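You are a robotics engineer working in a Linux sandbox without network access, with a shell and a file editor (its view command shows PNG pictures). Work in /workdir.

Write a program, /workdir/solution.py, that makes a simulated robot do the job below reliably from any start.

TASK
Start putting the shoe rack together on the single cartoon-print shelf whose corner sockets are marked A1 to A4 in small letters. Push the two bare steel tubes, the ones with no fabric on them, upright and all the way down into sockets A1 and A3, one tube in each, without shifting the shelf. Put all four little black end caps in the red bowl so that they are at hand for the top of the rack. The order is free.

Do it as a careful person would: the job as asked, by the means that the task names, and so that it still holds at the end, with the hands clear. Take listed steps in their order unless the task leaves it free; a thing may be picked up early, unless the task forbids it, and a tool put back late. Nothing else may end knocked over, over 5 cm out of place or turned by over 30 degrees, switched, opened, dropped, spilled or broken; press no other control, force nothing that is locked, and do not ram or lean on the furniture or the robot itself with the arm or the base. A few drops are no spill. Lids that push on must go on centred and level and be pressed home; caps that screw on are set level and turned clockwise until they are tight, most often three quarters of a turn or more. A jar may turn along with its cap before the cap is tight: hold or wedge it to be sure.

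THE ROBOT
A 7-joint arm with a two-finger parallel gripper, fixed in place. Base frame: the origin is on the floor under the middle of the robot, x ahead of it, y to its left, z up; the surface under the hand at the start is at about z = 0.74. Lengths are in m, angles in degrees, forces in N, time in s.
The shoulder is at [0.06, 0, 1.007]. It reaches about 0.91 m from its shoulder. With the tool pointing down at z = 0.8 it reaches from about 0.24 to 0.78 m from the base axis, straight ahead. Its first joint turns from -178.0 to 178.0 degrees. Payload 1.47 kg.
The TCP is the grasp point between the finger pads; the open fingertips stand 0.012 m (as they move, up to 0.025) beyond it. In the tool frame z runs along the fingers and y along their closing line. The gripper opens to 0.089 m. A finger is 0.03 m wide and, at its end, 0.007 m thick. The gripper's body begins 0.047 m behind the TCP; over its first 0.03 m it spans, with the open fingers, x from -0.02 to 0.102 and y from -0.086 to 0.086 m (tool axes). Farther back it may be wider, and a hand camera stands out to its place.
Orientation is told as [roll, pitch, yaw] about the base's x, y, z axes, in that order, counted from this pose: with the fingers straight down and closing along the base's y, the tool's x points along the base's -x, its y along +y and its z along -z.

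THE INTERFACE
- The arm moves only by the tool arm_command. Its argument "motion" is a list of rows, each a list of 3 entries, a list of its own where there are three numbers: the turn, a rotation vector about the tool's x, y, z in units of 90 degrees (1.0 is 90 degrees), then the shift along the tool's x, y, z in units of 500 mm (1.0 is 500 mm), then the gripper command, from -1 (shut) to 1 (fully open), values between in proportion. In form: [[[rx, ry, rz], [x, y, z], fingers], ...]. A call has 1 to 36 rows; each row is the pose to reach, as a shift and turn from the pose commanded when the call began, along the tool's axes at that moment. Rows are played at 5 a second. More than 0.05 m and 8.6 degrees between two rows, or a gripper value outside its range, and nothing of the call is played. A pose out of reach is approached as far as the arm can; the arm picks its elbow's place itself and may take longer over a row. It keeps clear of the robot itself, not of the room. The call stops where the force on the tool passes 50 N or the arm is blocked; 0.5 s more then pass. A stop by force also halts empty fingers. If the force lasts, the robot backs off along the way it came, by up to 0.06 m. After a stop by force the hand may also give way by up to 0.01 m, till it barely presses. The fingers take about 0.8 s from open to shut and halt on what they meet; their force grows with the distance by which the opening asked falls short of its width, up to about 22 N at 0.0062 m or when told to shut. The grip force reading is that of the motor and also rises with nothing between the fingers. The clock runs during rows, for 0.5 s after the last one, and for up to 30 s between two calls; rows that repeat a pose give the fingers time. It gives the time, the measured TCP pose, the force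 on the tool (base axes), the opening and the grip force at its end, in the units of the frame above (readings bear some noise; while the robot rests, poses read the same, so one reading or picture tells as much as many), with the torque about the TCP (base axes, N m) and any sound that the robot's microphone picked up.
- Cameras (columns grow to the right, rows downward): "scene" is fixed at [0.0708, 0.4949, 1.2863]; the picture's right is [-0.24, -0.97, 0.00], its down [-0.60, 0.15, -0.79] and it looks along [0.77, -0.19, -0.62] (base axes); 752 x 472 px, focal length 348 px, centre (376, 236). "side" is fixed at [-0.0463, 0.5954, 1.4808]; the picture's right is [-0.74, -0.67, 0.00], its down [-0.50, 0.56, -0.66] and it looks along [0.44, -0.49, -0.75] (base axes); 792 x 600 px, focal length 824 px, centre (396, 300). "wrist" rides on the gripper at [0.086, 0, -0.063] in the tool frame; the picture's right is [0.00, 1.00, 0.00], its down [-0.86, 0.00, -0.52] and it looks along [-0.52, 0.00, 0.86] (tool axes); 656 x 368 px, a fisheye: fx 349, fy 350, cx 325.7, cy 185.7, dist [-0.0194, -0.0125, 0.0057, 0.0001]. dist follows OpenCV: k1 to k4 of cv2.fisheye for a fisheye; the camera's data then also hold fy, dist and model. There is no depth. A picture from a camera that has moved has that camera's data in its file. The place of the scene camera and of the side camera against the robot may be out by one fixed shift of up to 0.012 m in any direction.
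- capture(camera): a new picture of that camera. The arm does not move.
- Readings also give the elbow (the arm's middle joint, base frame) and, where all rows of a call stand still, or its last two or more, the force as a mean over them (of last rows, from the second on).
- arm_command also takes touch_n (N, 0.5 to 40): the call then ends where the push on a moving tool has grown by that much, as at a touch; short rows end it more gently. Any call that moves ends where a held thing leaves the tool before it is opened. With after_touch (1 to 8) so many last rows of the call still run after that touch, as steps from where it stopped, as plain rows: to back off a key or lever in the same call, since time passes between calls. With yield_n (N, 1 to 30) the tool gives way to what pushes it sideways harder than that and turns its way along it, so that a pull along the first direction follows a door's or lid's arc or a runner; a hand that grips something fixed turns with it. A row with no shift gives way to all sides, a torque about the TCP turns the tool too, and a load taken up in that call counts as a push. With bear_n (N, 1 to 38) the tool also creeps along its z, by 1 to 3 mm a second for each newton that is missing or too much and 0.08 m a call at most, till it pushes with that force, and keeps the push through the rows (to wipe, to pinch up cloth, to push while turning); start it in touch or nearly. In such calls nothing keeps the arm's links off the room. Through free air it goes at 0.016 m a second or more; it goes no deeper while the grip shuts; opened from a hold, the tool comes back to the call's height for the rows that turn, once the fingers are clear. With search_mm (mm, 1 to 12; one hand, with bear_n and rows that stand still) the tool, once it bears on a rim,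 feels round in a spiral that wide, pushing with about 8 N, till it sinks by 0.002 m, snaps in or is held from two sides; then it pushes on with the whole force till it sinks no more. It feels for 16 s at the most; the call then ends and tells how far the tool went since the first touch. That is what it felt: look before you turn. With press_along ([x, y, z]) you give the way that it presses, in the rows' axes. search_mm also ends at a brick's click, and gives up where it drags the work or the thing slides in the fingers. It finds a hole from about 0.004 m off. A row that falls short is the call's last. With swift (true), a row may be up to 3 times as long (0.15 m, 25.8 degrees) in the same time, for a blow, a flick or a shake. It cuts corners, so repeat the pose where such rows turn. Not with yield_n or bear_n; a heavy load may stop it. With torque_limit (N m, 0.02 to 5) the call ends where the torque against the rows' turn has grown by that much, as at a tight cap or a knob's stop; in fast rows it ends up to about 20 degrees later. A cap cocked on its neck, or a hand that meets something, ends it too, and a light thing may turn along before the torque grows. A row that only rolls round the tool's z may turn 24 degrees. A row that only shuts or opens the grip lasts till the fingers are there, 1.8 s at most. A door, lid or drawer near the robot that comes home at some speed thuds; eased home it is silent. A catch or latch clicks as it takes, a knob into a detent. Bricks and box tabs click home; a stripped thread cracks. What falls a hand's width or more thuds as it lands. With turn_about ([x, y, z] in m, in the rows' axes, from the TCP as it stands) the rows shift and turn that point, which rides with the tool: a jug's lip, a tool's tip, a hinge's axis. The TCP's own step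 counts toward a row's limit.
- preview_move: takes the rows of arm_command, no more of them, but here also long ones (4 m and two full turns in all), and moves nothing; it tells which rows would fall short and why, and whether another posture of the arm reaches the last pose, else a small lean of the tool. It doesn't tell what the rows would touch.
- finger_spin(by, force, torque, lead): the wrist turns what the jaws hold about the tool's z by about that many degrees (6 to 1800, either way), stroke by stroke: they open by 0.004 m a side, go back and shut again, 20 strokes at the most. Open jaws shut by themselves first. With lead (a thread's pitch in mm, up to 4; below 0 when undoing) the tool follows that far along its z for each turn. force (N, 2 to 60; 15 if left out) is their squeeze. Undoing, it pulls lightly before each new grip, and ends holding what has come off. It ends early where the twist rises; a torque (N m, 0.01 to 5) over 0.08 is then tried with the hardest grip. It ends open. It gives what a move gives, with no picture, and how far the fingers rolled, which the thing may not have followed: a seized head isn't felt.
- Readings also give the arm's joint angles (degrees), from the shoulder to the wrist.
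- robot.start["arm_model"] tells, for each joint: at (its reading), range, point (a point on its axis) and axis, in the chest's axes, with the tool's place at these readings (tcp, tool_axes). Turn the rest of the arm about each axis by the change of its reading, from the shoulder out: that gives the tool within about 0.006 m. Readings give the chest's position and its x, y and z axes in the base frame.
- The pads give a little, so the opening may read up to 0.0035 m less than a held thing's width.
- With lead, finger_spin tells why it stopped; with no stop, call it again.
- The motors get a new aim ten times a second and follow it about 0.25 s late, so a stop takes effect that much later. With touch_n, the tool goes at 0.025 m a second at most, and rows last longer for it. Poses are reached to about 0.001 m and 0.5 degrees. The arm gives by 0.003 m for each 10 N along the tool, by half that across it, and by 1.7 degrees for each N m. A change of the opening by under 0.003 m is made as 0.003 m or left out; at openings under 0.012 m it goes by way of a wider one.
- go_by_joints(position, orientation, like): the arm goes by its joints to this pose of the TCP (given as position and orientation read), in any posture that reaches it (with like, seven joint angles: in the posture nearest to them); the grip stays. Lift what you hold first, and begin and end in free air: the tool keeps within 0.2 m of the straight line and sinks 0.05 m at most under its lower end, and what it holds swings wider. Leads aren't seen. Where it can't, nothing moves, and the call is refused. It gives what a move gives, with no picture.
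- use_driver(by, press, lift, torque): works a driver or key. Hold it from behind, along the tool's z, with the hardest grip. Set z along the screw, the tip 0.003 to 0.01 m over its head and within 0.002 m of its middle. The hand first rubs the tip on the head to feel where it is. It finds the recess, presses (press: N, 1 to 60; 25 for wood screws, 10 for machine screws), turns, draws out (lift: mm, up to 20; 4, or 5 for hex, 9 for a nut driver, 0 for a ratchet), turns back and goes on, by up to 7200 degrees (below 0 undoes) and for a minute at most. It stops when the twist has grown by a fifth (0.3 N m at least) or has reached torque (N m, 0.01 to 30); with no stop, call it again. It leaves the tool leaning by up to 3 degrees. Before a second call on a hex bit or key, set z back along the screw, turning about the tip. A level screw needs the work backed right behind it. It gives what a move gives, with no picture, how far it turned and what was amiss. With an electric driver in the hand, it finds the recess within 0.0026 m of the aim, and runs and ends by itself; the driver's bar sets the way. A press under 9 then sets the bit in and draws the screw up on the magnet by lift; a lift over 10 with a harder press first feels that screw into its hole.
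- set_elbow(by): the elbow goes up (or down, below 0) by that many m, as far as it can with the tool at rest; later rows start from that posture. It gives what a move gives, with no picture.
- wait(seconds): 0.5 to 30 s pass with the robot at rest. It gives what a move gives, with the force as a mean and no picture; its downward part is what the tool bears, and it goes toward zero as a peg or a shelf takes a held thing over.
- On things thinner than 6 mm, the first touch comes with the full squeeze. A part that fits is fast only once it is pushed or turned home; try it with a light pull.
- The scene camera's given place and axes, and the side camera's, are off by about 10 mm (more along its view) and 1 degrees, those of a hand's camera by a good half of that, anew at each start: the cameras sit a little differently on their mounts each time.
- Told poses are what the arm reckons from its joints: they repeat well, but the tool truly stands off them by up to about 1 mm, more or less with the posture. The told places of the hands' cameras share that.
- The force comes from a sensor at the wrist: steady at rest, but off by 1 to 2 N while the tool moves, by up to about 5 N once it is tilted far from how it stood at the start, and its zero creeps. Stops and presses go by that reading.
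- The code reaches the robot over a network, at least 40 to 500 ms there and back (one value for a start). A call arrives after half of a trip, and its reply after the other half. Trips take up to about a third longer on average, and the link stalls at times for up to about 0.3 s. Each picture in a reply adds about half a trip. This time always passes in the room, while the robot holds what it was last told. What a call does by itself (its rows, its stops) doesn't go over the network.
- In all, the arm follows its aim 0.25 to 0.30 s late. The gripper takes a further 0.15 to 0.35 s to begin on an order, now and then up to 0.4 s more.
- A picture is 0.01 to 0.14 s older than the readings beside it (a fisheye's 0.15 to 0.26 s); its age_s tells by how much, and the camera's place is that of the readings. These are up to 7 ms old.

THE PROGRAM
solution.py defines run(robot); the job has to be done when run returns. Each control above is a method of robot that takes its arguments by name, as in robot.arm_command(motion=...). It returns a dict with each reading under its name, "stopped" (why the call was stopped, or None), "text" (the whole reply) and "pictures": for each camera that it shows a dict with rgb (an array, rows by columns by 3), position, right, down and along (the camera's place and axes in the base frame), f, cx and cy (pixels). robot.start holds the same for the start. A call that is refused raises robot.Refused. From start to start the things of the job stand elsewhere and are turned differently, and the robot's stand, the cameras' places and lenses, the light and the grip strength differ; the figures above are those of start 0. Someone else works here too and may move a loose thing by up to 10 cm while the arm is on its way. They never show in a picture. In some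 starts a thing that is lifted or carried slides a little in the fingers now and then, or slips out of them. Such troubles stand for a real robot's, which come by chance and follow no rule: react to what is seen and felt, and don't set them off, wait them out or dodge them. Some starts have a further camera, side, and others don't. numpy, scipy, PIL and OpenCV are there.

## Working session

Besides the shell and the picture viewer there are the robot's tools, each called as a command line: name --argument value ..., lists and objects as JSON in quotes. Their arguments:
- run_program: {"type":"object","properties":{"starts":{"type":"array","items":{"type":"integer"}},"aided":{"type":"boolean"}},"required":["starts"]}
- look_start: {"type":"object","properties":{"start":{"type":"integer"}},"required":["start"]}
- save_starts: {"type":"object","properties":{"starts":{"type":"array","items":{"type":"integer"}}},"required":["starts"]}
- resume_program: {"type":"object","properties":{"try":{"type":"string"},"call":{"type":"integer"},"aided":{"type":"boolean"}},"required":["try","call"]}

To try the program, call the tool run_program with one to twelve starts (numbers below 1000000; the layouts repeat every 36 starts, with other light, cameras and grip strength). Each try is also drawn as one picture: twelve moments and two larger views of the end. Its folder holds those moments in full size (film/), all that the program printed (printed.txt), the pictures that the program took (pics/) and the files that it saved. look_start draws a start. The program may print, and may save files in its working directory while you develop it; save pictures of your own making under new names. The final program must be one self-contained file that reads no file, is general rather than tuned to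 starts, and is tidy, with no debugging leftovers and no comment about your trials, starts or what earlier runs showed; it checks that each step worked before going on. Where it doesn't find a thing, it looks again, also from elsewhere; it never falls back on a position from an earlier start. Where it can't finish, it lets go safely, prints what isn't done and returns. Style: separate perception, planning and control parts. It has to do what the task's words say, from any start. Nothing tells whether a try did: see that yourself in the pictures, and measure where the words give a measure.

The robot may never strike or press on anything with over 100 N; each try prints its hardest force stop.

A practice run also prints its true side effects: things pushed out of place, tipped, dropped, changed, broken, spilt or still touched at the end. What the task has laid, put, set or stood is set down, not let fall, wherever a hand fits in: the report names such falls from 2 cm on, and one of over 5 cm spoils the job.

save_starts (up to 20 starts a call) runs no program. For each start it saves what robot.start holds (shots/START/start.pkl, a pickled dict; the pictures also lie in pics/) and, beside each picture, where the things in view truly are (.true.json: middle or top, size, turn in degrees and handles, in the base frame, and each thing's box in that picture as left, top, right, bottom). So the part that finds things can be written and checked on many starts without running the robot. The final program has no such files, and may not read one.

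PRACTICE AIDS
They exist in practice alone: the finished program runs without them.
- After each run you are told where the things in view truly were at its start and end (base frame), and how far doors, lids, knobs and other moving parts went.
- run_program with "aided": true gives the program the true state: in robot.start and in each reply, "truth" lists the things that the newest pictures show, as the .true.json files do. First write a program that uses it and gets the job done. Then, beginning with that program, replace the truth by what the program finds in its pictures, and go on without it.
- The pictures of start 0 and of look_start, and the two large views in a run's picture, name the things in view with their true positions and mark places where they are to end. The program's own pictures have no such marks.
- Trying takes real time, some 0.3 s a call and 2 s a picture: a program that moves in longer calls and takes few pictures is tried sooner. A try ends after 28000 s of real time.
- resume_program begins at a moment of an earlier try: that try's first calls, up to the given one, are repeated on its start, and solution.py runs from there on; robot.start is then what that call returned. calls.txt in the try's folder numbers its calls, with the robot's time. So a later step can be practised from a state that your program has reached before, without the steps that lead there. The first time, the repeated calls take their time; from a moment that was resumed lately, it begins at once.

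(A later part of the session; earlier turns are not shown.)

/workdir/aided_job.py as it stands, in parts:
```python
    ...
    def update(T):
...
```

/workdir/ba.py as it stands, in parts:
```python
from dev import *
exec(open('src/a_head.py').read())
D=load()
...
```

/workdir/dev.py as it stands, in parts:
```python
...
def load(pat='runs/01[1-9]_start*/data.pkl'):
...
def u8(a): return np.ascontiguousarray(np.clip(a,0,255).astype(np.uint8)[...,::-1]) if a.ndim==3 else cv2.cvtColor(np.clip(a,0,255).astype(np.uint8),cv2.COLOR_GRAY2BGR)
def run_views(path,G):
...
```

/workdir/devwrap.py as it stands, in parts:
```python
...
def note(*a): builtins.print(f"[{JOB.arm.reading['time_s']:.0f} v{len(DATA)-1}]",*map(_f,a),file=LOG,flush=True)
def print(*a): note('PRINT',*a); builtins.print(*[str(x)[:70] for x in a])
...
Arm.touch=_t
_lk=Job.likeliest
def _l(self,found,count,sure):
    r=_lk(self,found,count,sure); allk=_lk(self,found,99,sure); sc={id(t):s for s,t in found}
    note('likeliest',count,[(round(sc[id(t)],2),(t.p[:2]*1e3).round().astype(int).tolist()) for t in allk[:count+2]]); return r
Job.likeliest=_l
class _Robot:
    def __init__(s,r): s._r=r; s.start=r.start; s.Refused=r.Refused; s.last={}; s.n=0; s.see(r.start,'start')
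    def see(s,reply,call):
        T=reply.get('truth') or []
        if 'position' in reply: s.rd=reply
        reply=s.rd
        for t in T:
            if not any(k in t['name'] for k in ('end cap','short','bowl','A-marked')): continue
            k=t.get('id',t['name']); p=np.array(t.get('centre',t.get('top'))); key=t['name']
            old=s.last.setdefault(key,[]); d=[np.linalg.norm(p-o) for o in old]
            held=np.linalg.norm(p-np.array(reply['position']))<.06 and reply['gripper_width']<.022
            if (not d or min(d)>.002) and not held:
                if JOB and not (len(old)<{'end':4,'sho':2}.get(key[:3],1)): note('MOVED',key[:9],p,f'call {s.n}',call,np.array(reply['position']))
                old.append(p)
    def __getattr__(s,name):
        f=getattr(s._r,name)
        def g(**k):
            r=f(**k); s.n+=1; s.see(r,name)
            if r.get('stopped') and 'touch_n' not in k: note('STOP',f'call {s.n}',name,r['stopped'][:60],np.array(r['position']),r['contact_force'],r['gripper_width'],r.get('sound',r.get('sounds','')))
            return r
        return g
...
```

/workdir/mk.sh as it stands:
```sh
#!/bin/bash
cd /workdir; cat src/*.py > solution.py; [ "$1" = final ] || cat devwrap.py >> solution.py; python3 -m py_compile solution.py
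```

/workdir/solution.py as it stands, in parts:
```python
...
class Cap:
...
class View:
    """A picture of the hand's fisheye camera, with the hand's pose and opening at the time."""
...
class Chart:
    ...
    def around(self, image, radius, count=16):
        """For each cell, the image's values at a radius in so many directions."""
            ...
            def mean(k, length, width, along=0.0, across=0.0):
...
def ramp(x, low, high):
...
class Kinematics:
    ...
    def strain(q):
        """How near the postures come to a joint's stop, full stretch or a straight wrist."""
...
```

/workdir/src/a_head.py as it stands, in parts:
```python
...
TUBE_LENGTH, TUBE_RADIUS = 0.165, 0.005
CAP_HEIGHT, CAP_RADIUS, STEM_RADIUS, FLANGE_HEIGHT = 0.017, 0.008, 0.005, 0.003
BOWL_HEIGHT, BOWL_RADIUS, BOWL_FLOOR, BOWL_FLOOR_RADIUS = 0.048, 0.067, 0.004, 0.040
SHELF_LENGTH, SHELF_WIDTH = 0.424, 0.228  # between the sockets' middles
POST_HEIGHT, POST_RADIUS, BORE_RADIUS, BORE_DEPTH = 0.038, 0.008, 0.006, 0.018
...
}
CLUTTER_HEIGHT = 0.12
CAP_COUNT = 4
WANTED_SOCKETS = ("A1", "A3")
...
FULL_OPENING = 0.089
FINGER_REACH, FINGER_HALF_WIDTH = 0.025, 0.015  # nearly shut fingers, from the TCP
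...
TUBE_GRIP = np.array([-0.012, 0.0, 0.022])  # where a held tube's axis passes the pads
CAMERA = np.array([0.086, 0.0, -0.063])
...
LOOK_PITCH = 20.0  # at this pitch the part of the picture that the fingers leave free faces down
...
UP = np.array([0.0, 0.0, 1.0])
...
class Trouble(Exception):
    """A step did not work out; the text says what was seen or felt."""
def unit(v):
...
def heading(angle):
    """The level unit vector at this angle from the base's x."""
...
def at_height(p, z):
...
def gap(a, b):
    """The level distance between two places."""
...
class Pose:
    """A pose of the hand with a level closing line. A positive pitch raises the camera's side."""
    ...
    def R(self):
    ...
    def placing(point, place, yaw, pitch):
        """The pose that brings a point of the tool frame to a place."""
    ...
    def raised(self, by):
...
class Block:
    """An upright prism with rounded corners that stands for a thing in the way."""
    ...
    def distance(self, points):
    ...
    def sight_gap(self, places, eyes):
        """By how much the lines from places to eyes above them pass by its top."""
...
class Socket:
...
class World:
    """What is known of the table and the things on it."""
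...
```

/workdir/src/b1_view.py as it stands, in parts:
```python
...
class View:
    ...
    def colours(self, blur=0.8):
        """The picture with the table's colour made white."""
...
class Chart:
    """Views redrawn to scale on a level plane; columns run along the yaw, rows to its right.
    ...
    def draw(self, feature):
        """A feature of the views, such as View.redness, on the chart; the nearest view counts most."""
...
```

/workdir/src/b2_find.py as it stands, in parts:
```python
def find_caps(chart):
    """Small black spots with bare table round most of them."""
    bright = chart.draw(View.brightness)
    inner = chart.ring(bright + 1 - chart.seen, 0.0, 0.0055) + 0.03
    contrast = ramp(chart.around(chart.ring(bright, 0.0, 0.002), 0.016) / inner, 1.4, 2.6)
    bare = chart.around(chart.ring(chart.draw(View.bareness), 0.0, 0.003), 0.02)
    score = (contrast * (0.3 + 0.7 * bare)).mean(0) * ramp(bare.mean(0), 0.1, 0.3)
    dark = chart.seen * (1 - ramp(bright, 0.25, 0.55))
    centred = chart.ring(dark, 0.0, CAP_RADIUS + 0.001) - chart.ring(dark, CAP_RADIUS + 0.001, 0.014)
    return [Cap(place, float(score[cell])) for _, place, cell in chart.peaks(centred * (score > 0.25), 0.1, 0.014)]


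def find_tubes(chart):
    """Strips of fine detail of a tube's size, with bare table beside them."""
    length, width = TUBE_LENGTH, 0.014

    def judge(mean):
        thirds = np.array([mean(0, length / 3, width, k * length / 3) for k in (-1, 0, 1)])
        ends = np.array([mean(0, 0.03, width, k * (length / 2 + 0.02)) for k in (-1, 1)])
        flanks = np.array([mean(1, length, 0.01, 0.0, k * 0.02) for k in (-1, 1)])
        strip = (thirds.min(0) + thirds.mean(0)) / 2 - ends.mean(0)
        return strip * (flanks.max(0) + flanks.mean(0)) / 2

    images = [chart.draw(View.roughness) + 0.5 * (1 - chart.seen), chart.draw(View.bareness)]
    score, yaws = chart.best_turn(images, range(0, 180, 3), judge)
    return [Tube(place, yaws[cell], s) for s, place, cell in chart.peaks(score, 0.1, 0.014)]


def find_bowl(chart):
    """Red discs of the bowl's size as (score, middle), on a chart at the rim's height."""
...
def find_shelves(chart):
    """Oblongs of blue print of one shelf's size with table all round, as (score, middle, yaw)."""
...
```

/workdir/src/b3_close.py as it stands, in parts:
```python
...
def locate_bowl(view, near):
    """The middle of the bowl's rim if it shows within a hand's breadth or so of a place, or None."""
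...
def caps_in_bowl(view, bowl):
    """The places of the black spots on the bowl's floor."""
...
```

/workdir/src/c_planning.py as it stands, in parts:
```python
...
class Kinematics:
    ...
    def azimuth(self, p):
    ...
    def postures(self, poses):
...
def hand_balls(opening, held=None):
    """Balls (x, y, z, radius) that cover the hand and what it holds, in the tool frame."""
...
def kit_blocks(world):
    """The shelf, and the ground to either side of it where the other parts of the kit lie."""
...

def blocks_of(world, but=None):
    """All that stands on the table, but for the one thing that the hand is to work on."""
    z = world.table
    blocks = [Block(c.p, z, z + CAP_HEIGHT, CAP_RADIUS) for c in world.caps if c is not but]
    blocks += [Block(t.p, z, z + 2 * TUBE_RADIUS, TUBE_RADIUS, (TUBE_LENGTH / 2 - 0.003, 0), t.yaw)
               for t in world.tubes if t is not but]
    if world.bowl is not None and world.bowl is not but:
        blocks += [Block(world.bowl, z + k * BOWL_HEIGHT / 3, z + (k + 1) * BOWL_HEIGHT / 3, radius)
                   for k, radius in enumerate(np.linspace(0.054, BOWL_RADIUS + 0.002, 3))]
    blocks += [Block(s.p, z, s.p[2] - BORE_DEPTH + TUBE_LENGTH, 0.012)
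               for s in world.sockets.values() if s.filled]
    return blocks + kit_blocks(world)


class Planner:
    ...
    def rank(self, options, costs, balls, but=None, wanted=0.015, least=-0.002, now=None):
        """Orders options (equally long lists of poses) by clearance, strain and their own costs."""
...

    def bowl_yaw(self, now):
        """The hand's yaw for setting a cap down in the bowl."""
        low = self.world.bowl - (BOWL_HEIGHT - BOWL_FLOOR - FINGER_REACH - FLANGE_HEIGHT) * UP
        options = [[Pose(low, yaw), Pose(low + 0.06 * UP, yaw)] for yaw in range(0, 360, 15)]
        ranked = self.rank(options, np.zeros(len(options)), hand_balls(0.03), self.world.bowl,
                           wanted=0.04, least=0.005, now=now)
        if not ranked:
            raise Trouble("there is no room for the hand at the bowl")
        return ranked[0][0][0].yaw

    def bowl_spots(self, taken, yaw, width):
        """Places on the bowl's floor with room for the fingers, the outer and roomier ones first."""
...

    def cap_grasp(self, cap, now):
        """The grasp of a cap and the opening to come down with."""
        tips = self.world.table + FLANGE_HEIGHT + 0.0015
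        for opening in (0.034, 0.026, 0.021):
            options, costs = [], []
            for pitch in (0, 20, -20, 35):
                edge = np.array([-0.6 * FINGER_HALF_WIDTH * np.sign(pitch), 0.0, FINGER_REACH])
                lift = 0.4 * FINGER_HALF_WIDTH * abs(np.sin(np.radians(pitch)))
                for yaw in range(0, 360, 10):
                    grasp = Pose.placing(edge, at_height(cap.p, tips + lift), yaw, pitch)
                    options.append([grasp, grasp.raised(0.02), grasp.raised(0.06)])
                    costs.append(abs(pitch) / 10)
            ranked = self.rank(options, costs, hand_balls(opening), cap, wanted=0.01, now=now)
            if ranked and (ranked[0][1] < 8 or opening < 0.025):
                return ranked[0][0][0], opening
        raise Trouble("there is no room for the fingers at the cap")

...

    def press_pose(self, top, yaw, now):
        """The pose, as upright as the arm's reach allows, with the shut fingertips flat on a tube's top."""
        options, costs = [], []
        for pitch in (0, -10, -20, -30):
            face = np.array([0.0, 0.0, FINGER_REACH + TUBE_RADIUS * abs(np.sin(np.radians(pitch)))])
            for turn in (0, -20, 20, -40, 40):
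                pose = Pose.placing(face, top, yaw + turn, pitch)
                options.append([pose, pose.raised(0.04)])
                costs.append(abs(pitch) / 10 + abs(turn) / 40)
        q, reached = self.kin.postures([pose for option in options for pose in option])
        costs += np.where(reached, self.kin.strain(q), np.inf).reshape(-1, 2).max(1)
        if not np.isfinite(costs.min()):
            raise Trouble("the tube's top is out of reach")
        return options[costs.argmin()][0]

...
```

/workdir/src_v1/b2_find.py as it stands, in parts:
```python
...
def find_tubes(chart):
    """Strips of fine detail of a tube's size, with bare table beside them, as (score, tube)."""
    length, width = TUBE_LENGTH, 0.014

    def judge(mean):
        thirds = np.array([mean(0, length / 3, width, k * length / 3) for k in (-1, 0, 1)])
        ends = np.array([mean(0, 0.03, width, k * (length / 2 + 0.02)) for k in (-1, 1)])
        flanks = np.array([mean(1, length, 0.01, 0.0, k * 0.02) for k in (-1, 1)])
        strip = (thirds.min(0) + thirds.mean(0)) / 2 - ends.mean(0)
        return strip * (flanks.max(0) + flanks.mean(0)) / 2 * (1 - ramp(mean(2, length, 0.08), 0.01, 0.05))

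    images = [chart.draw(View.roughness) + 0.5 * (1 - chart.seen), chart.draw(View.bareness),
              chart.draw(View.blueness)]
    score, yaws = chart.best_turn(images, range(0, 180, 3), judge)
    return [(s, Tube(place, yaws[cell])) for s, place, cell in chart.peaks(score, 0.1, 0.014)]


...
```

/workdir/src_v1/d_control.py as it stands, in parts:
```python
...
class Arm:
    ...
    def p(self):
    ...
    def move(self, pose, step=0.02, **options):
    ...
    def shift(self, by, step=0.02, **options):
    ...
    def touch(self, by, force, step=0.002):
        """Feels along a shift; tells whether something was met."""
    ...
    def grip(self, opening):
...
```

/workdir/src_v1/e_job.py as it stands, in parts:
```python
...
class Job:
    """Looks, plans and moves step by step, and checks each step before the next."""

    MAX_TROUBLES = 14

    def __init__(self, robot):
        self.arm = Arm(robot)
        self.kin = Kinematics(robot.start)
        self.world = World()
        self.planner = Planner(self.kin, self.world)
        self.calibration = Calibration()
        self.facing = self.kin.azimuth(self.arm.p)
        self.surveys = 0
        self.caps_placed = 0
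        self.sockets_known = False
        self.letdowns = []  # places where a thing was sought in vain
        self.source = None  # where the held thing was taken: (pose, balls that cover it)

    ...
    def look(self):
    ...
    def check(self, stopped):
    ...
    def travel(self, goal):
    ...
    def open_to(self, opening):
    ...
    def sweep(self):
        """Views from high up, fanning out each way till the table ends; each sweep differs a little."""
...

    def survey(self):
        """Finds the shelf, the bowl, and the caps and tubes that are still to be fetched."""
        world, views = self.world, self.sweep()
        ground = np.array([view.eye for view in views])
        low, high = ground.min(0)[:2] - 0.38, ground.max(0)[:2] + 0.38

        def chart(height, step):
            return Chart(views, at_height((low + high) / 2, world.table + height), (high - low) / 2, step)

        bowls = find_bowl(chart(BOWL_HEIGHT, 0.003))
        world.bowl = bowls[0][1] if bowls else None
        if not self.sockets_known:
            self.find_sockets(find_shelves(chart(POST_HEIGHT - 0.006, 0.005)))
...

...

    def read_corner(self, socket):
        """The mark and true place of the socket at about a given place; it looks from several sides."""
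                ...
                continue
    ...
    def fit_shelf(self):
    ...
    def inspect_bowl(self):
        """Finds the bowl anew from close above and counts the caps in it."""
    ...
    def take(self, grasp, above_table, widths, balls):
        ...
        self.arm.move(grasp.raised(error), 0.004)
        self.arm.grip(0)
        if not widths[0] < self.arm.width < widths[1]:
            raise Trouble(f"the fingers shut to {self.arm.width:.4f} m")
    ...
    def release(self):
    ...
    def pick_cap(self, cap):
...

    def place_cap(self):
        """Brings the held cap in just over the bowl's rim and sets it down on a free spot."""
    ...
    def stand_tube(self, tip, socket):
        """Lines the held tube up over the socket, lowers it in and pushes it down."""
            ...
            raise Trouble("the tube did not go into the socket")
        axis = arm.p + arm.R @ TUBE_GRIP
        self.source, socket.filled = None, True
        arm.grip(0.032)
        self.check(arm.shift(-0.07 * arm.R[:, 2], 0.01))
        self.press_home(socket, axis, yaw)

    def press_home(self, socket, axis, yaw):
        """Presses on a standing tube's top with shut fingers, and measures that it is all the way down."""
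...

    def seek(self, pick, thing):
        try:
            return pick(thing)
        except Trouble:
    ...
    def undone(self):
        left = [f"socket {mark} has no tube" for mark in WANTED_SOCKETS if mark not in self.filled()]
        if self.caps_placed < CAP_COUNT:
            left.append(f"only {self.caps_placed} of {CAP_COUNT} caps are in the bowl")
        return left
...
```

```bash
cd /workdir; cat > ed.py <<'E'
def sub(f,a,b,n=1):
    f='src/'+f; s=open(f).read(); assert a in s,(f,a); open(f,'w').write(s.replace(a,b,n))
def between(f,a,b,new):
    f='src/'+f; s=open(f).read(); i=s.index(a); j=s.index(b,i); open(f,'w').write(s[:i]+new+s[j:])
E
python3 - <<'E'
from ed import *
f='c_planning.py'
sub(f,'def blocks_of(world','''def bowl_blocks(world):
    """The bowl as three steps that widen upward."""
    if world.bowl is None:
        return []
    levels = np.linspace(world.table, world.table + BOWL_HEIGHT, 4)
    return [Block(world.bowl, *step) for step in zip(levels, levels[1:], np.linspace(0.054, BOWL_RADIUS + 0.002, 3))]


def blocks_of(world''')
between(f,"    if world.bowl is not None and world.bowl is not but:","    blocks += [Block(s.p, z, s.p[2]","    if world.bowl is not but:\n        blocks += bowl_blocks(world)\n")
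sub(f,'''    def bowl_yaw(self, now):
        """The hand's yaw for setting a cap down in the bowl."""''','''    def peeks(self, place, side, now):
        """Poses from which the camera sees a place slantwise from one side, the best first."""
        options, costs = [], []
        for height in (0.18, 0.24, 0.3):
            eye = place + height * (UP + 0.7 * heading(side))
            for turn, pitch in ((180, 0.0), (90, LOOK_PITCH), (-90, LOOK_PITCH)):
                options.append([Pose.placing(CAMERA, eye, side + turn, pitch)])
                costs.append(10 * height)
        return [option[0] for option, _ in self.rank(options, costs, hand_balls(FULL_OPENING),
                                                     wanted=0.04, least=0.02, now=now)]

    def bowl_yaw(self, now):
        """The hand's yaw for work in the bowl; quarter turns keep the caps in a square."""''')
sub(f,'''        options = [[Pose(low, yaw), Pose(low + 0.06 * UP, yaw)] for yaw in range(0, 360, 15)]
        ranked = self.rank(options, np.zeros(len(options)), hand_balls(0.03), self.world.bowl,''','''        yaws = np.arange(0, 360, 15)
        options = [[Pose(low, yaw), Pose(low + 0.06 * UP, yaw)] for yaw in yaws]
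        ranked = self.rank(options, 2.0 * (yaws % 90 > 0), hand_balls(0.03), self.world.bowl,''')
sub(f,'''    def cap_grasp(self, cap, now):''','''    def bowl_slide(self, cap, slid):
        """A short shift of the bowl, on top of what it was slid already, that frees a cap beside it."""
        bowl = self.world.bowl
        ways = [length * heading(angle) for length in (0.01, 0.02, 0.03, 0.038) for angle in range(0, 360, 15)]
        others = blocks_of(self.world, bowl)
        ways = [way for way in ways if np.linalg.norm(slid + way) < 0.04 and all(
            other.distance(at_height(bowl + way, other.bottom)) > min(
                BOWL_RADIUS + 0.004, other.distance(at_height(bowl, other.bottom))) for other in others)]
        way = max(ways, key=lambda way: min(gap(bowl + way, cap.p), CAP_ROOM + 0.01) - 0.1 * np.linalg.norm(way),
                  default=np.zeros(3))
        if gap(bowl + way, cap.p) < gap(bowl, cap.p) + 0.005:
            raise Trouble("the bowl can't be slid off the cap")
        return way

    def cap_grasp(self, cap, now):''')
sub(f,'''                    options.append([grasp, grasp.raised(0.02), grasp.raised(0.06)])
                    costs.append(abs(pitch) / 10)
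''','''                    options.append([grasp, grasp.raised(0.02), grasp.raised(0.06)])
                    eye = grasp.raised(0.025).p + grasp.R @ CAMERA
                    hidden = bowl_blocks(self.world)[-1].sight_gap(cap.p, eye) < CAP_RADIUS
                    costs.append(abs(pitch) / 10 + 20 * hidden)
''')
sub('a_head.py','CLUTTER_HEIGHT =','CAP_ROOM = 0.087  # the fingers reach no cap that is nearer to the bowl\'s middle\nCLUTTER_HEIGHT =')

f='e_job.py'
sub(f,'MAX_TROUBLES = 14','MAX_TROUBLES = 20\n    LIKELY = 0.42  # the score from which a find is taken for a cap')
sub(f,"        self.letdowns = []","        self.slid = np.zeros(3)  # how far the hand has slid the bowl\n        self.letdowns = []")
between(f,"    def survey(self):","    def read_corner",'''    def peek_round_bowl(self):
        """Slanting views of the table under the bowl's rim."""
        views = []
        for side in self.facing + 30 * self.surveys + np.arange(0, 360, 72):
            foot = at_height(self.world.bowl + 0.06 * heading(side), self.world.table)
            for pose in self.planner.peeks(foot, side, self.arm.angles)[:1]:
                self.travel(pose)
                views.append(self.look())
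        return views

    def survey(self):
        """Finds the shelf, the bowl, and the caps and tubes that are still to be fetched."""
        world, views = self.world, self.sweep()
        ground = np.array([view.eye for view in views])
        low, high = ground.min(0)[:2] - 0.38, ground.max(0)[:2] + 0.38

        def chart(height, step, blocks=()):
            middle = at_height((low + high) / 2, world.table + height)
            return Chart(views, middle, (high - low) / 2, step, blocks=blocks)

        def loose_things():
            flat = chart(TUBE_RADIUS, 0.002, bowl_blocks(world) + kit_blocks(world))
            world.caps = self.likeliest(find_caps(flat), CAP_COUNT - self.caps_placed, sure=0.9)
            world.tubes = self.likeliest(find_tubes(flat), len(WANTED_SOCKETS) - len(self.filled()), sure=np.inf)

        bowls = find_bowl(chart(BOWL_HEIGHT, 0.003))
        world.bowl = bowls[0][1] if bowls else None
        if not self.sockets_known:
            self.find_sockets(find_shelves(chart(POST_HEIGHT - 0.006, 0.005)))
        if world.bowl is not None:
            self.inspect_bowl()
        loose_things()
        if world.bowl is not None and len(self.likely_caps()) + self.caps_placed < CAP_COUNT:
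            views += self.peek_round_bowl()
            loose_things()

    def likeliest(self, found, count, sure):
        """So many of the finds within reach, and all sure ones; places that let it down count less."""
        for thing in found:
            thing.score *= 0.7 ** sum(gap(thing.p, place) < 0.03 for place in self.letdowns)
        kept = sorted((thing for thing in found if 0.22 < gap(thing.p, self.kin.shoulder) < 0.8
                       and all(block.distance(thing.p) > 0.005 for block in kit_blocks(self.world))),
                      key=lambda thing: -thing.score)
        return [thing for rank, thing in enumerate(kept) if rank < count or thing.score > sure]

    def likely_caps(self):
        return [cap for cap in self.world.caps if cap.score > self.LIKELY]

    def find_sockets(self, shelves):
        """Looks closely at the corners of the likely shelves and reads the sockets' marks."""
        world = self.world
        filled = {mark: world.sockets[mark] for mark in self.filled()}
        for _, middle, yaw in shelves[:3]:
            inward = yaw + 90 * np.sign(heading(yaw + 90) @ (middle - self.kin.shoulder))
            world.shelf, world.sockets = (middle, inward), dict(filled)
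            corners = [Socket(at_height(middle + side * heading(inward + 90) * SHELF_LENGTH / 2
                                        - heading(inward + turn) * SHELF_WIDTH / 2, world.table + POST_HEIGHT),
                              inward + turn) for side, turn in ((-1, 0), (1, 0), (1, 180), (-1, 180))]
            for socket in filled.values():
                corners.sort(key=lambda corner: gap(corner.p, socket.p))
                if gap(corners[0].p, socket.p) < SHELF_WIDTH / 2:
                    socket.p = corners.pop(0).p
            for corner in corners:
                mark, socket = self.read_corner(corner)
                if mark in WANTED_SOCKETS:
                    world.sockets.setdefault(mark, socket)
                if len(world.sockets) == len(WANTED_SOCKETS):
                    return self.fit_shelf()
                if not mark and not world.sockets:
                    break
        world.shelf, world.sockets = None, filled
        raise Trouble("the sockets were not found")

''')
between(f,"    def place_cap(self):","    # Tubes",'''    def centre_over_bowl(self, height):
        """Brings the hand this high over the rim's middle, following the bowl if it has moved; gives the view."""
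        for _ in range(3):
            self.check(self.arm.move(Pose(self.world.bowl + height * UP, self.planner.bowl_yaw(self.arm.angles))))
            view = self.look()
            bowl = locate_bowl(view, self.world.bowl)
            if bowl is None:
                break
            moved, self.world.bowl = gap(bowl, self.world.bowl), bowl
            if moved < 0.012:
                return view
        raise Trouble("the bowl is not where it was")

    def place_cap(self):
        """Brings the held cap in just over the bowl's rim and sets it down on a free spot."""
        world, arm = self.world, self.arm
        hang = FINGER_REACH + FLANGE_HEIGHT + 0.0015  # the cap's foot below the TCP
        floor = world.table + BOWL_FLOOR + hang
        approach = unit(at_height(arm.p - world.bowl, 0)) * (BOWL_RADIUS + 0.02)
        self.travel(Pose(world.bowl + approach + (hang + 0.016) * UP, self.planner.bowl_yaw(arm.angles)))
        self.check(arm.shift(-0.01 * UP))
        for _ in range(3):
            view = self.centre_over_bowl(hang + 0.005)
            yaw = arm.pose.yaw
            for spot in self.planner.bowl_spots(caps_in_bowl(view, world.bowl), yaw, arm.width)[:4]:
                self.check(arm.move(Pose(at_height(spot, floor + 0.024), yaw), 0.008))
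                met = arm.touch(-0.032 * UP, 1.5)
                self.check(None)
                if met and arm.p[2] < floor + 0.009:
                    break
            bowl = locate_bowl(self.look(), world.bowl)
            if met and arm.p[2] < floor + 0.016 and bowl is not None and gap(bowl, arm.p) < BOWL_FLOOR_RADIUS:
                self.release()
                self.check(arm.shift(0.065 * UP, 0.01))
                self.caps_placed += 1
                return
            self.check(arm.shift(at_height((0, 0), world.bowl[2] + hang + 0.005 - arm.aim_p[2]), 0.01))
        raise Trouble("the cap could not be set down in the bowl")

    def slide_bowl(self, cap):
        """Eases the bowl a little way off a cap under its rim, with shut fingers on the inside of its wall."""
        world, arm = self.world, self.arm
        above, depth, wall = FINGER_REACH + 0.02, 0.02, 0.043
        self.open_to(0)
        self.travel(Pose(world.bowl + above * UP, self.planner.bowl_yaw(arm.angles)))
        self.centre_over_bowl(above)
        way, before = self.planner.bowl_slide(cap, self.slid), world.bowl
        self.check(arm.move(Pose(before + (FINGER_REACH - depth) * UP, arm.pose.yaw), 0.008))
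        arm.touch(way + wall * unit(way), 4.0, 0.004)
        self.check(arm.shift(-0.006 * unit(way) + (depth + 0.02) * UP, 0.008))
        world.bowl = before + way
        self.centre_over_bowl(above)
        self.slid += world.bowl - before
        if gap(world.bowl, before) < 0.004:
            raise Trouble("the bowl did not slide")

''')
sub(f,'''        axis = arm.p + arm.R @ TUBE_GRIP
        self.source, socket.filled = None, True
        arm.grip(0.032)
        self.check(arm.shift(-0.07 * arm.R[:, 2], 0.01))
        self.press_home(socket, axis, yaw)
''','''        socket.p = at_height(arm.p + arm.R @ TUBE_GRIP, socket.p[2])
        self.source, socket.filled = None, True
        arm.grip(0.032)
        self.check(arm.shift(-0.07 * arm.R[:, 2], 0.01))
        self.check(arm.shift(0.06 * UP))
''')
between(f,"    def press_home(","    def seek(",'''    def press_home(self, socket):
        """Presses on a standing tube's top with shut fingers, and measures that it is all the way down."""
        arm = self.arm
        home = self.planner.press_pose(socket.p + (TUBE_LENGTH - BORE_DEPTH) * UP, arm.angles)
        arm.grip(0)
        self.travel(home.raised(0.035))
        self.check(arm.move(home.raised(0.014), 0.01))
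        for force in (18.0, 28.0, 36.0):
            socket.filled = arm.touch(-0.022 * UP, 2.0)
            note("top before", arm.p[2] - home.p[2], home.pitch)
            if socket.filled:
                arm.touch(-0.025 * UP, force, 0.001)
            proud = arm.p[2] - home.p[2]
            note("top after", proud)
            arm.shift(0.008 * UP, 0.004)
            if proud < 0.001:
                break
        socket.home = socket.filled and proud < 0.003
        self.check(arm.shift(0.03 * UP, 0.01))
        if not socket.home:
            raise Trouble("the tube stands too high" if socket.filled else "no tube stands in the socket")

    # The whole

    def fetch_cap(self, cap):
        if gap(cap.p, self.world.bowl) < CAP_ROOM:
            self.seek(self.slide_bowl, cap)
        self.seek(self.pick_cap, cap)
        self.place_cap()

    def fetch_tube(self, free):
        """Takes the likeliest tube to the free socket that is farthest from the other tube."""
        tube, *others = self.world.tubes
        socket = max(free, key=lambda s: min([gap(s.p, other.p) for other in others], default=0))
        self.stand_tube(self.seek(self.pick_tube, tube), socket)
        self.press_home(socket)

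    def step(self):
        """Does the next thing that is to be done, the doubtful ones last; tells whether all is done."""
        world = self.world
        free = [socket for socket in world.sockets.values() if not socket.filled]
        loose = [socket for socket in world.sockets.values() if socket.filled and not socket.home]
        if self.likely_caps() and world.bowl is not None:
            self.fetch_cap(min(self.likely_caps(), key=lambda cap: gap(cap.p, world.bowl)))
        elif world.tubes and free:
            self.fetch_tube(free)
        elif world.caps and world.bowl is not None:
            self.fetch_cap(world.caps[0])
        elif loose:
            self.press_home(loose[0])
        else:
            if world.bowl is not None:
                self.inspect_bowl()
            if self.undone():
                raise Trouble(" and ".join(self.undone()))
            return True
        return False

''')
sub(f,'''        if self.caps_placed < CAP_COUNT:
            left''','''        left += [f"the tube in {mark} is not all the way down" for mark in self.filled()
                 if not self.world.sockets[mark].home]
        if self.caps_placed < CAP_COUNT:
            left''')
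sub(f,'''    def seek(self, pick, thing):
        try:
            return pick(thing)''','''    def seek(self, action, thing):
        """Does an action on a lying thing, and remembers the place if it fails before the thing is held."""
        try:
            return action(thing)''')
f='c_planning.py'
between(f,"    def press_pose","        q, reached = self.kin.postures([pose for option",'''    def press_pose(self, top, now):
        """The pose, as upright as the arm's reach allows, with the shut fingertips flat on a tube's top."""
        options, costs = [], []
        for pitch in (0, -10, -20, -30):
            face = np.array([0.0, 0.0, FINGER_REACH + TUBE_RADIUS * abs(np.sin(np.radians(pitch)))])
            for turn in (0, -20, 20, -40, 40):
                pose = Pose.placing(face, top, self.kin.azimuth(top) + turn, pitch)
                options.append([pose, pose.raised(0.04)])
                costs.append(abs(pitch) / 10 + abs(turn) / 40)
''')
sub(f,"    def press_pose(self, top, now):","    def press_pose(self, top):")
sub('e_job.py',"* UP, arm.angles)\n        arm.grip(0)","* UP)\n        arm.grip(0)")
s=open('devwrap.py').read()
i=s.index('_lk=Job.likeliest'); j=s.index('class _Robot')
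s=s[:i]+'''_lk=Job.likeliest
def _l(self,found,count,sure):
    allk=_lk(self,found,99,sure); r=[t for k,t in enumerate(allk) if k<count or t.score>sure]
    note('likeliest',count,[(round(t.score,2),(t.p[:2]*1e3).round().astype(int).tolist()) for t in allk[:count+2]]); return r
Job.likeliest=_l
'''+s[j:]
open('devwrap.py','w').write(s)
E
./mk.sh
cat > t_survey.py <<'E'
from dev import *
import time,sys
G={}; exec(''.join(open(f).read() for f in sorted(glob.glob('/workdir/src/[abc]*.py'))),G); globals().update(G)
for path in sys.argv[1:]:
    S=pickle.load(open(path+'/data.pkl','rb'))
    if 'things' in S: V=[v for v in views(S,G) if v.tag=='survey']; T=S['things']
    else:
        V=[v for v in run_views(path,G) if v.tag=='sweep' and v.sweep==1]
        T=list({(t['name'],tuple(t.get('centre',t.get('top')))):t for v in V for t in v.truth}.values())
    tr=lambda n:[t for t in T if n in t['name']]
    def err(p,name): return round(min(gap(p,t.get('centre',t.get('top'))) for t in tr(name))*1e3)
    a=tr('A1')[0]; mid=np.array(a['top'])+.212*heading(a['yaw']+90)+.114*heading(a['yaw'])
    W=World(); W.shelf=(mid,a['yaw']); W.bowl=at_height(tr('bowl')[0]['centre'],.788); t0=time.time()
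    C=Chart(V,np.array([.42,.1,.745]),(.5,.8),.002,blocks=bowl_blocks(W)+kit_blocks(W)); t1=time.time()
    ok=lambda F:sorted([f for f in F if .22<gap(f.p,[.06,0])<.8 and all(b.distance(f.p)>.005 for b in kit_blocks(W))],key=lambda f:-f.score)
    caps=ok(find_caps(C)); tubes=ok(find_tubes(C))
    print(path[5:],"caps",[(round(c.score,2),err(c.p,"end cap")) for c in caps[:6]],'tubes',[(round(t.score,2),err(t.p,'short steel')) for t in tubes[:4]],round(t1-t0,1))
    cv2.imwrite('view/a.png',u8(np.dstack([C.draw(lambda v:v.colours()[...,k]) for k in range(3)])*200))
E
python3 t_survey.py runs/011_start* runs/013_start* runs/012_start0
```

```text
011_start0 caps [(0.99, 2), (0.97, 1), (0.96, 1), (0.96, 3), (0.48, 744), (0.29, 72)] tubes [(0.61, 4), (0.58, 7), (0.43, 514), (0.41, 528)] 1.1
011_start1 caps [(0.98, 6), (0.97, 6), (0.97, 4), (0.89, 8), (0.32, 125), (0.28, 83)] tubes [(0.65, 8), (0.59, 4), (0.41, 146), (0.39, 165)] 1.1
011_start11 caps [(1.0, 6), (0.99, 5), (0.99, 3), (0.98, 4), (0.59, 756), (0.29, 195)] tubes [(0.76, 2), (0.53, 1), (0.46, 66), (0.41, 276)] 1.0
011_start13 caps [(0.99, 4), (0.99, 4), (0.98, 2), (0.98, 3), (0.53, 781), (0.31, 138)] tubes [(0.74, 5), (0.69, 4), (0.41, 563), (0.4, 159)] 1.0
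011_start2 caps [(0.98, 3), (0.97, 1), (0.97, 1), (0.96, 1), (0.47, 675), (0.31, 161)] tubes [(0.82, 4), (0.6, 6), (0.42, 670), (0.39, 171)] 1.0
011_start5 caps [(0.99, 3), (0.98, 3), (0.97, 2), (0.48, 5), (0.34, 145), (0.33, 289)] tubes [(0.87, 5), (0.59, 6), (0.44, 451), (0.42, 411)] 1.0
011_start6 caps [(0.99, 2), (0.99, 2), (0.99, 1), (0.99, 4), (0.53, 791), (0.31, 531)] tubes [(0.79, 0), (0.79, 9), (0.52, 37), (0.39, 27)] 1.0
011_start9 caps [(1.0, 4), (0.99, 5), (0.99, 5), (0.99, 4), (0.51, 778), (0.31, 430)] tubes [(0.74, 7), (0.46, 9), (0.42, 261), (0.39, 581)] 1.0
013_start1 caps [(0.96, 4), (0.96, 4), (0.96, 6), (0.93, 8), (0.3, 358), (0.3, 246)] tubes [(0.67, 5), (0.58, 4), (0.42, 146), (0.4, 352)] 1.3
013_start13 caps [(0.99, 4), (0.99, 4), (0.99, 4), (0.99, 2), (0.43, 783), (0.31, 112)] tubes [(0.76, 5), (0.69, 4), (0.41, 222), (0.39, 564)] 1.6
013_start3 caps [(0.96, 1), (0.96, 1), (0.95, 0), (0.77, 2), (0.52, 811), (0.31, 149)] tubes [(0.75, 2), (0.66, 4), (0.44, 947), (0.41, 730)] 1.3
013_start5 caps [(0.98, 2), (0.98, 3), (0.98, 2), (0.53, 2), (0.31, 113), (0.3, 328)] tubes [(0.9, 5), (0.62, 2), (0.41, 193), (0.41, 146)] 1.3
012_start0 caps [(0.99, 1), (0.99, 1), (0.98, 3), (0.98, 1), (0.47, 744), (0.29, 597)] tubes [(0.65, 4), (0.6, 6), (0.43, 683), (0.42, 510)] 1.4
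```

View /workdir/view/a.png

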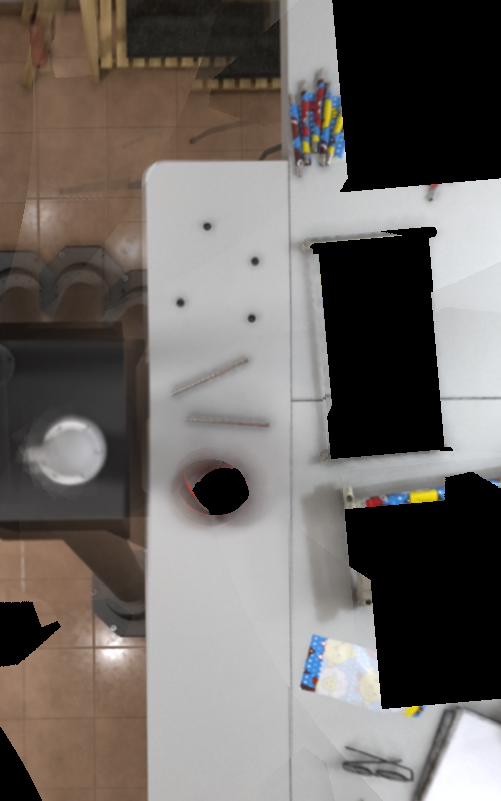

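```bash
cd /workdir; python3 - <<'E'
from ed import *
f='b2_find.py'
sub(f,"(flanks.max(0) + flanks.mean(0)) / 2","(flanks.max(0) + flanks.mean(0)) / 2 * (1 - ramp(mean(2, length, 0.02), 0.03, 0.1))")
sub(f,", chart.draw(View.bareness)]",", chart.draw(View.bareness),\n              chart.draw(View.blueness)]")
f='e_job.py'
sub(f,'''all sure ones; places that let it down count less."""
        for thing in found:
''','''all sure ones.

        Finds count less far from the sockets, and where a thing was sought in vain.
        """
        front = np.mean([socket.p for socket in self.world.sockets.values()], 0)
        for thing in found:
            thing.score *= 1 - 0.5 * ramp(gap(thing.p, front), 0.55, 0.75)
''')
E
cat > scen_bowl.py <<'E'


# ---- staging of a cap under the bowl's rim (development only) ----
_work=Job.work
def _stage(self):
    self.survey(); w=self.world; arm=self.arm
    cap=min(w.caps,key=lambda c:gap(c.p,w.bowl)); side=w.shelf[1]+SIDES[int(self.arm.robot.start['joint angles'][0]*10)%len(SIDES)]
    self.pick_cap(cap); goal=at_height(w.bowl+.094*heading(side),w.table+.0295)
    pose=Pose(goal,side+180)
    if not self.kin.postures([pose])[1][0] or self.kin.strain(self.kin.postures([pose])[0])[0]>1: pose=Pose(goal,side)
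    self.travel(pose.raised(.07)); arm.move(pose.raised(.012),.01); arm.touch(-.02*UP,1.5); self.release(); arm.shift(.08*UP,.01)
    keep=self.planner.bowl_slide; self.planner.bowl_slide=lambda c,s:.035*heading(side)
    self.slide_bowl(Cap(goal,1)); self.planner.bowl_slide=keep; self.slid*=0; note('STAGED',side,goal,w.bowl)
    self.world.tubes=[]; Job.fetch_tube=lambda s,f:(_ for _ in ()).throw(KeyboardInterrupt())
    try: _work(self)
    except KeyboardInterrupt: pass
Job.work=_stage
E
./mk.sh; cat scen_bowl.py >> solution.py; echo "SIDES=[60]" >> solution.py; python3 t_survey.py runs/011_start{6,9,11}
```

```text
011_start6 caps [(0.99, 2), (0.99, 2), (0.99, 1), (0.99, 4), (0.53, 791), (0.31, 531)] tubes [(0.79, 0), (0.79, 9), (0.52, 37), (0.39, 27)] 1.2
011_start9 caps [(1.0, 4), (0.99, 5), (0.99, 5), (0.99, 4), (0.51, 778), (0.31, 430)] tubes [(0.74, 7), (0.46, 9), (0.42, 261), (0.39, 134)] 1.0
011_start11 caps [(1.0, 6), (0.99, 5), (0.99, 3), (0.98, 4), (0.59, 756), (0.29, 195)] tubes [(0.76, 2), (0.53, 1), (0.46, 66), (0.41, 276)] 1.0
```

run_program --starts '[3]' --aided true

```text
start 3: the program ran to its end; ended at 333 s after 231 calls; force stops 0; side effects: none; picture: runs/018_start3/film.png
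truly, at the start (base frame, m): short steel tube middle [0.35, 0.382, 0.745], turned 90.0 degrees; socket marked A1 top [0.57, 0.034, 0.76], turned 5.0 degrees; short steel tube middle [0.278, 0.307, 0.745], turned 81.0 degrees; socket marked A3 top [0.533, 0.456, 0.76], turned 5.0 degrees; end cap middle [0.443, 0.379, 0.748], turned -128.0 degrees; plastic bowl middle [0.423, -0.015, 0.764], turned 79.0 degrees; end cap middle [0.319, 0.38, 0.748], turned 128.0 degrees; end cap middle [0.45, 0.522, 0.748], turned 46.0 degrees; end cap middle [0.317, 0.491, 0.748], turned -104.0 degrees; A-marked shoe rack shelf middle [0.665, 0.255, 0.759], turned 5.0 degrees
truly, at the end (base frame, m): short steel tube middle [0.35, 0.382, 0.745], turned 90.0 degrees; socket marked A1 top [0.57, 0.034, 0.76], turned 5.0 degrees; short steel tube middle [0.278, 0.307, 0.745], turned 81.0 degrees; socket marked A3 top [0.533, 0.456, 0.76], turned 5.0 degrees; end cap middle [0.437, 0.001, 0.752], turned 179.0 degrees; plastic bowl middle [0.42, -0.015, 0.764], turned 80.0 degrees; end cap middle [0.437, -0.031, 0.752], turned 38.0 degrees; end cap middle [0.408, -0.028, 0.752], turned -5.0 degrees; end cap middle [0.408, -0.002, 0.752], turned -174.0 degrees; A-marked shoe rack shelf middle [0.665, 0.255, 0.759], turned 5.0 degrees; C-marked shoe rack shelf middle [0.834, -0.1, 0.797], turned -82.0 degrees; B-marked shoe rack shelf middle [0.836, -0.115, 0.835], turned -82.0 degrees; D-marked shoe rack shelf middle [0.836, -0.115, 0.759], turned -82.0 degrees
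```

```bash
cd /workdir; cat runs/018_start3/log.txt | cut -c1-200 | tail -n +9 | head -60
```

```text
[60 v10] likeliest 2 [(np.float32(0.76), [350, 383]), (np.float32(0.65), [274, 309]), (np.float32(0.38), [502, 97]), (np.float32(0.37), [310, 377])]
[77 v11] locate_cap [-1.  0.  0.] err [-2.   1.8]
[80 v12] locate_cap [0. 0. 0.] err [-2.   1.8]
[84 v12] touch 1.5000 True from 0.7860 to 0.7657 F [-0.1, -0.3, 0.7] w 0.0340
[97 v12] touch 1.5000 True from 0.7813 to 0.7698 F [-0.2, -0.2, 0.5] w 0.0105
[99 v12] MOVED end cap [463.  66. 748.] call 70 arm_command [464.1  68.5 850.6]
[106 v13] locate_bowl [0. 3. 0.] err [0.5 0.8]
[113 v13] touch 4.0000 False from 0.7931 to 0.7933 F [-0.2, -0.3, 0.3] w 0.0000
[113 v13] MOVED end cap [465.  72. 748.] call 78 arm_command [454.5  50.8 833.1]
[113 v13] MOVED plastic b [440.  23. 764.] call 78 arm_command [454.5  50.8 833.1]
[117 v14] locate_bowl [1.5 6.  0. ] err [-0.1  0.5]
[117 v14] STAGED 424.8886 [463.4  67.9 769.5] [439.9  23.5 788. ]
[156 v22] camera_offset [ 1.6  2.3 -2.5]
[165 v23] locate_bowl [ 0. -3.  0.] err [ 0.3 -2.8]
[165 v23] caps_in_bowl 0 
[165 v23] likeliest 4 [(np.float32(0.99), [316, 491]), (np.float32(0.96), [448, 521]), (np.float32(0.81), [318, 381]), (np.float32(0.43), [462, 73]), (np.float32(0.42), [526, -427]), (np.float32(0.29)
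[165 v23] likeliest 2 [(np.float32(0.77), [350, 383]), (np.float32(0.76), [276, 307]), (np.float32(0.39), [428, 77]), (np.float32(0.38), [500, 223])]
[178 v24] locate_bowl [0. 3. 0.] err [0.3 0.2]
[185 v24] touch 4.0000 False from 0.7929 to 0.7929 F [-0.1, 0.2, 0.0] w 0.0000
[185 v24] MOVED plastic b [420. -15. 764.] call 126 arm_command [402.5 -41.6 833.6]
[189 v25] locate_bowl [-1.5 -4.5  0. ] err [-0.2  0.8]
[194 v26] locate_cap [ 4. -3.  0.] err [ 1.3 -1.8]
[197 v27] locate_cap [0. 1. 0.] err [ 1.3 -0.8]
[201 v27] touch 1.5000 True from 0.7853 to 0.7656 F [-0.4, 0.0, 0.7] w 0.0340
[210 v28] locate_bowl [1.5 0.  0. ] err [1.3 0.8]
[210 v28] caps_in_bowl 1 [ -3.5 -34.3]
[216 v28] touch 1.5000 True from 0.7972 to 0.7740 F [-0.1, 0.1, 0.9] w 0.0105
[217 v29] locate_bowl [0. 0. 0.] err [1.3 0.8]
[219 v29] MOVED end cap [436.   1. 752.] call 152 arm_command [434.9  -0.  839.1]
[228 v30] locate_cap [-2.  0.  0.] err [-2.7  1.2]
[232 v31] locate_cap [0. 0. 0.] err [-2.7  1.2]
[236 v31] touch 1.5000 True from 0.7857 to 0.7658 F [-0.4, -0.3, 0.6] w 0.0343
[247 v32] locate_bowl [0. 0. 0.] err [1.3 0.8]
[247 v32] caps_in_bowl 2 [ 14.7  16.8  -1.4 -40.6]
[252 v32] touch 1.5000 True from 0.7984 to 0.7741 F [0.0, -0.1, 1.0] w 0.0105
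[253 v33] locate_bowl [0. 0. 0.] err [1.3 0.8]
[255 v33] MOVED end cap [436. -31. 752.] call 177 arm_command [435.3 -28.  839.2]
[264 v34] locate_cap [-1.  1.  0.] err [-1.7  1.2]
[267 v35] locate_cap [0. 0. 0.] err [-1.7  1.2]
[271 v35] touch 1.5000 True from 0.7863 to 0.7661 F [-0.3, -0.4, 1.1] w 0.0340
[286 v36] locate_bowl [0. 0. 0.] err [1.3 0.8]
[286 v36] caps_in_bowl 3 [ 14.7  16.8  14.  -12.6  -2.1 -37.8]
[291 v36] touch 1.5000 True from 0.7974 to 0.7741 F [-0.3, -0.2, 0.8] w 0.0105
[292 v37] locate_bowl [-1.5  0.   0. ] err [-0.2  0.8]
[294 v37] MOVED end cap [408.  -2. 752.] call 204 arm_command [407.4  -0.4 839.4]
[304 v38] locate_cap [1. 2. 0.] err [-0.7  1.2]
[306 v39] locate_cap [0. 0. 0.] err [-0.7  1.2]
[310 v39] touch 1.5000 True from 0.7862 to 0.7661 F [-0.2, 0.0, 0.9] w 0.0343
[323 v40] locate_bowl [0. 0. 0.] err [1.3 0.8]
[323 v40] caps_in_bowl 4 [-12.6  15.4  16.1  16.8  14.  -12.6  -2.1 -37.1]
[328 v40] touch 1.5000 True from 0.7978 to 0.7737 F [0.0, -0.1, 0.9] w 0.0105
[329 v41] locate_bowl [-1.5  0.   0. ] err [-0.2  0.8]
[331 v41] MOVED end cap [408. -28. 752.] call 231 arm_command [407.5 -25.9 838.9]
[333 v41] cpu 34.9480
```

```bash
cd /workdir; python3 - <<'E'
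from ed import *
f='b2_find.py'
sub(f,"    score = (contrast * (0.3 + 0.7 * bare)).mean(0) * ramp(bare.mean(0), 0.1, 0.3)\n","""    shown = np.maximum(chart.around(chart.seen, 0.018).mean(0), 0.6)
    score = (contrast * (0.3 + 0.7 * bare)).mean(0) / shown * ramp(bare.mean(0), 0.1, 0.3)
""")
sub('e_job.py',"thing.score *= 1 - 0.5 * ramp(gap(thing.p, front), 0.55, 0.75)","thing.score *= np.interp(gap(thing.p, front), (0.5, 0.7), (1.0, 0.5))")
sub('e_job.py',"0.02, 0.043","0.02, 0.038")
s=open('devwrap.py').read().replace("round(t.score,2)","round(float(t.score),2)"); open('devwrap.py','w').write(s)
E
cat > _a.py <<'E'
from dev import *
G={}; exec(''.join(open(f).read() for f in sorted(glob.glob('/workdir/src/[abc]*.py'))),G); globals().update(G)
for path,sweeps in (('runs/013_start3',(2,3,4)),('runs/018_start3',(2,))):
  AV=run_views(path,G)
  for k in sweeps:
    V=[v for v in AV if v.tag=='sweep' and v.sweep==k]
    T=list({(t['name'],tuple(t.get('centre',t.get('top')))):t for v in V for t in v.truth}.values())
    tr=lambda n:[t for t in T if n in t['name']]
    def err(p,name): return round(min(gap(p,t.get('centre',t.get('top'))) for t in tr(name))*1e3)
    a=tr('A1')[0]; mid=np.array(a['top'])+.212*heading(a['yaw']+90)+.114*heading(a['yaw'])
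    W=World(); W.shelf=(mid,a['yaw']); W.bowl=at_height(tr('bowl')[0]['centre'],.788)
    C=Chart(V,np.array([.42,.1,.745]),(.5,.8),.002,blocks=bowl_blocks(W)+kit_blocks(W))
    ok=lambda F:sorted([f for f in F if .22<gap(f.p,[.06,0])<.8 and all(b.distance(f.p)>.005 for b in kit_blocks(W))],key=lambda f:-f.score)
    print(k,[(round(c.score,2),err(c.p,"end cap"),round(gap(c.p,W.bowl)*1e3)) for c in ok(find_caps(C))[:7]])
E
python3 _a.py; python3 t_survey.py runs/011_start{0,1,2,5,6} | cut -c1-110; ./mk.sh; cat scen_bowl.py >> solution.py; echo "SIDES=[-50,-100,170,0,120]" >> solution.py; sed -i 's/len(self.likely_caps()) + self.caps_placed < CAP_COUNT/self.surveys > 1/' solution.py
```

```text
2 [(0.98, 1, 556), (0.96, 2, 566), (0.8, 1, 450), (0.58, 427, 386), (0.39, 6, 58), (0.31, 403, 342), (0.3, 446, 385)]
3 [(0.99, 4, 560), (0.98, 0, 566), (0.79, 2, 452), (0.52, 4, 58), (0.4, 429, 388), (0.3, 522, 461), (0.28, 134, 688)]
4 [(0.97, 0, 566), (0.95, 1, 558), (0.65, 2, 59), (0.53, 380, 388), (0.31, 365, 354), (0.31, 149, 691), (0.3, 329, 316)]
2 [(0.99, 1, 485), (0.95, 2, 499), (0.8, 1, 377), (0.69, 2, 56), (0.6, 502, 457), (0.31, 421, 367), (0.31, 473, 418)]
011_start0 caps [(0.99, 2), (0.97, 1), (0.96, 1), (0.96, 3), (0.48, 744), (0.29, 72)] tubes [(0.61, 4), (0.58,
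011_start1 caps [(0.98, 6), (0.97, 6), (0.97, 4), (0.89, 8), (0.32, 125), (0.28, 83)] tubes [(0.65, 8), (0.59,
011_start2 caps [(0.98, 3), (0.97, 1), (0.97, 1), (0.96, 1), (0.47, 675), (0.31, 161)] tubes [(0.82, 4), (0.6,
011_start5 caps [(0.99, 3), (0.98, 3), (0.97, 2), (0.48, 5), (0.34, 145), (0.33, 289)] tubes [(0.87, 5), (0.59
011_start6 caps [(0.99, 2), (0.99, 2), (0.99, 1), (0.99, 4), (0.53, 791), (0.31, 531)] tubes [(0.79, 0), (0.79
```

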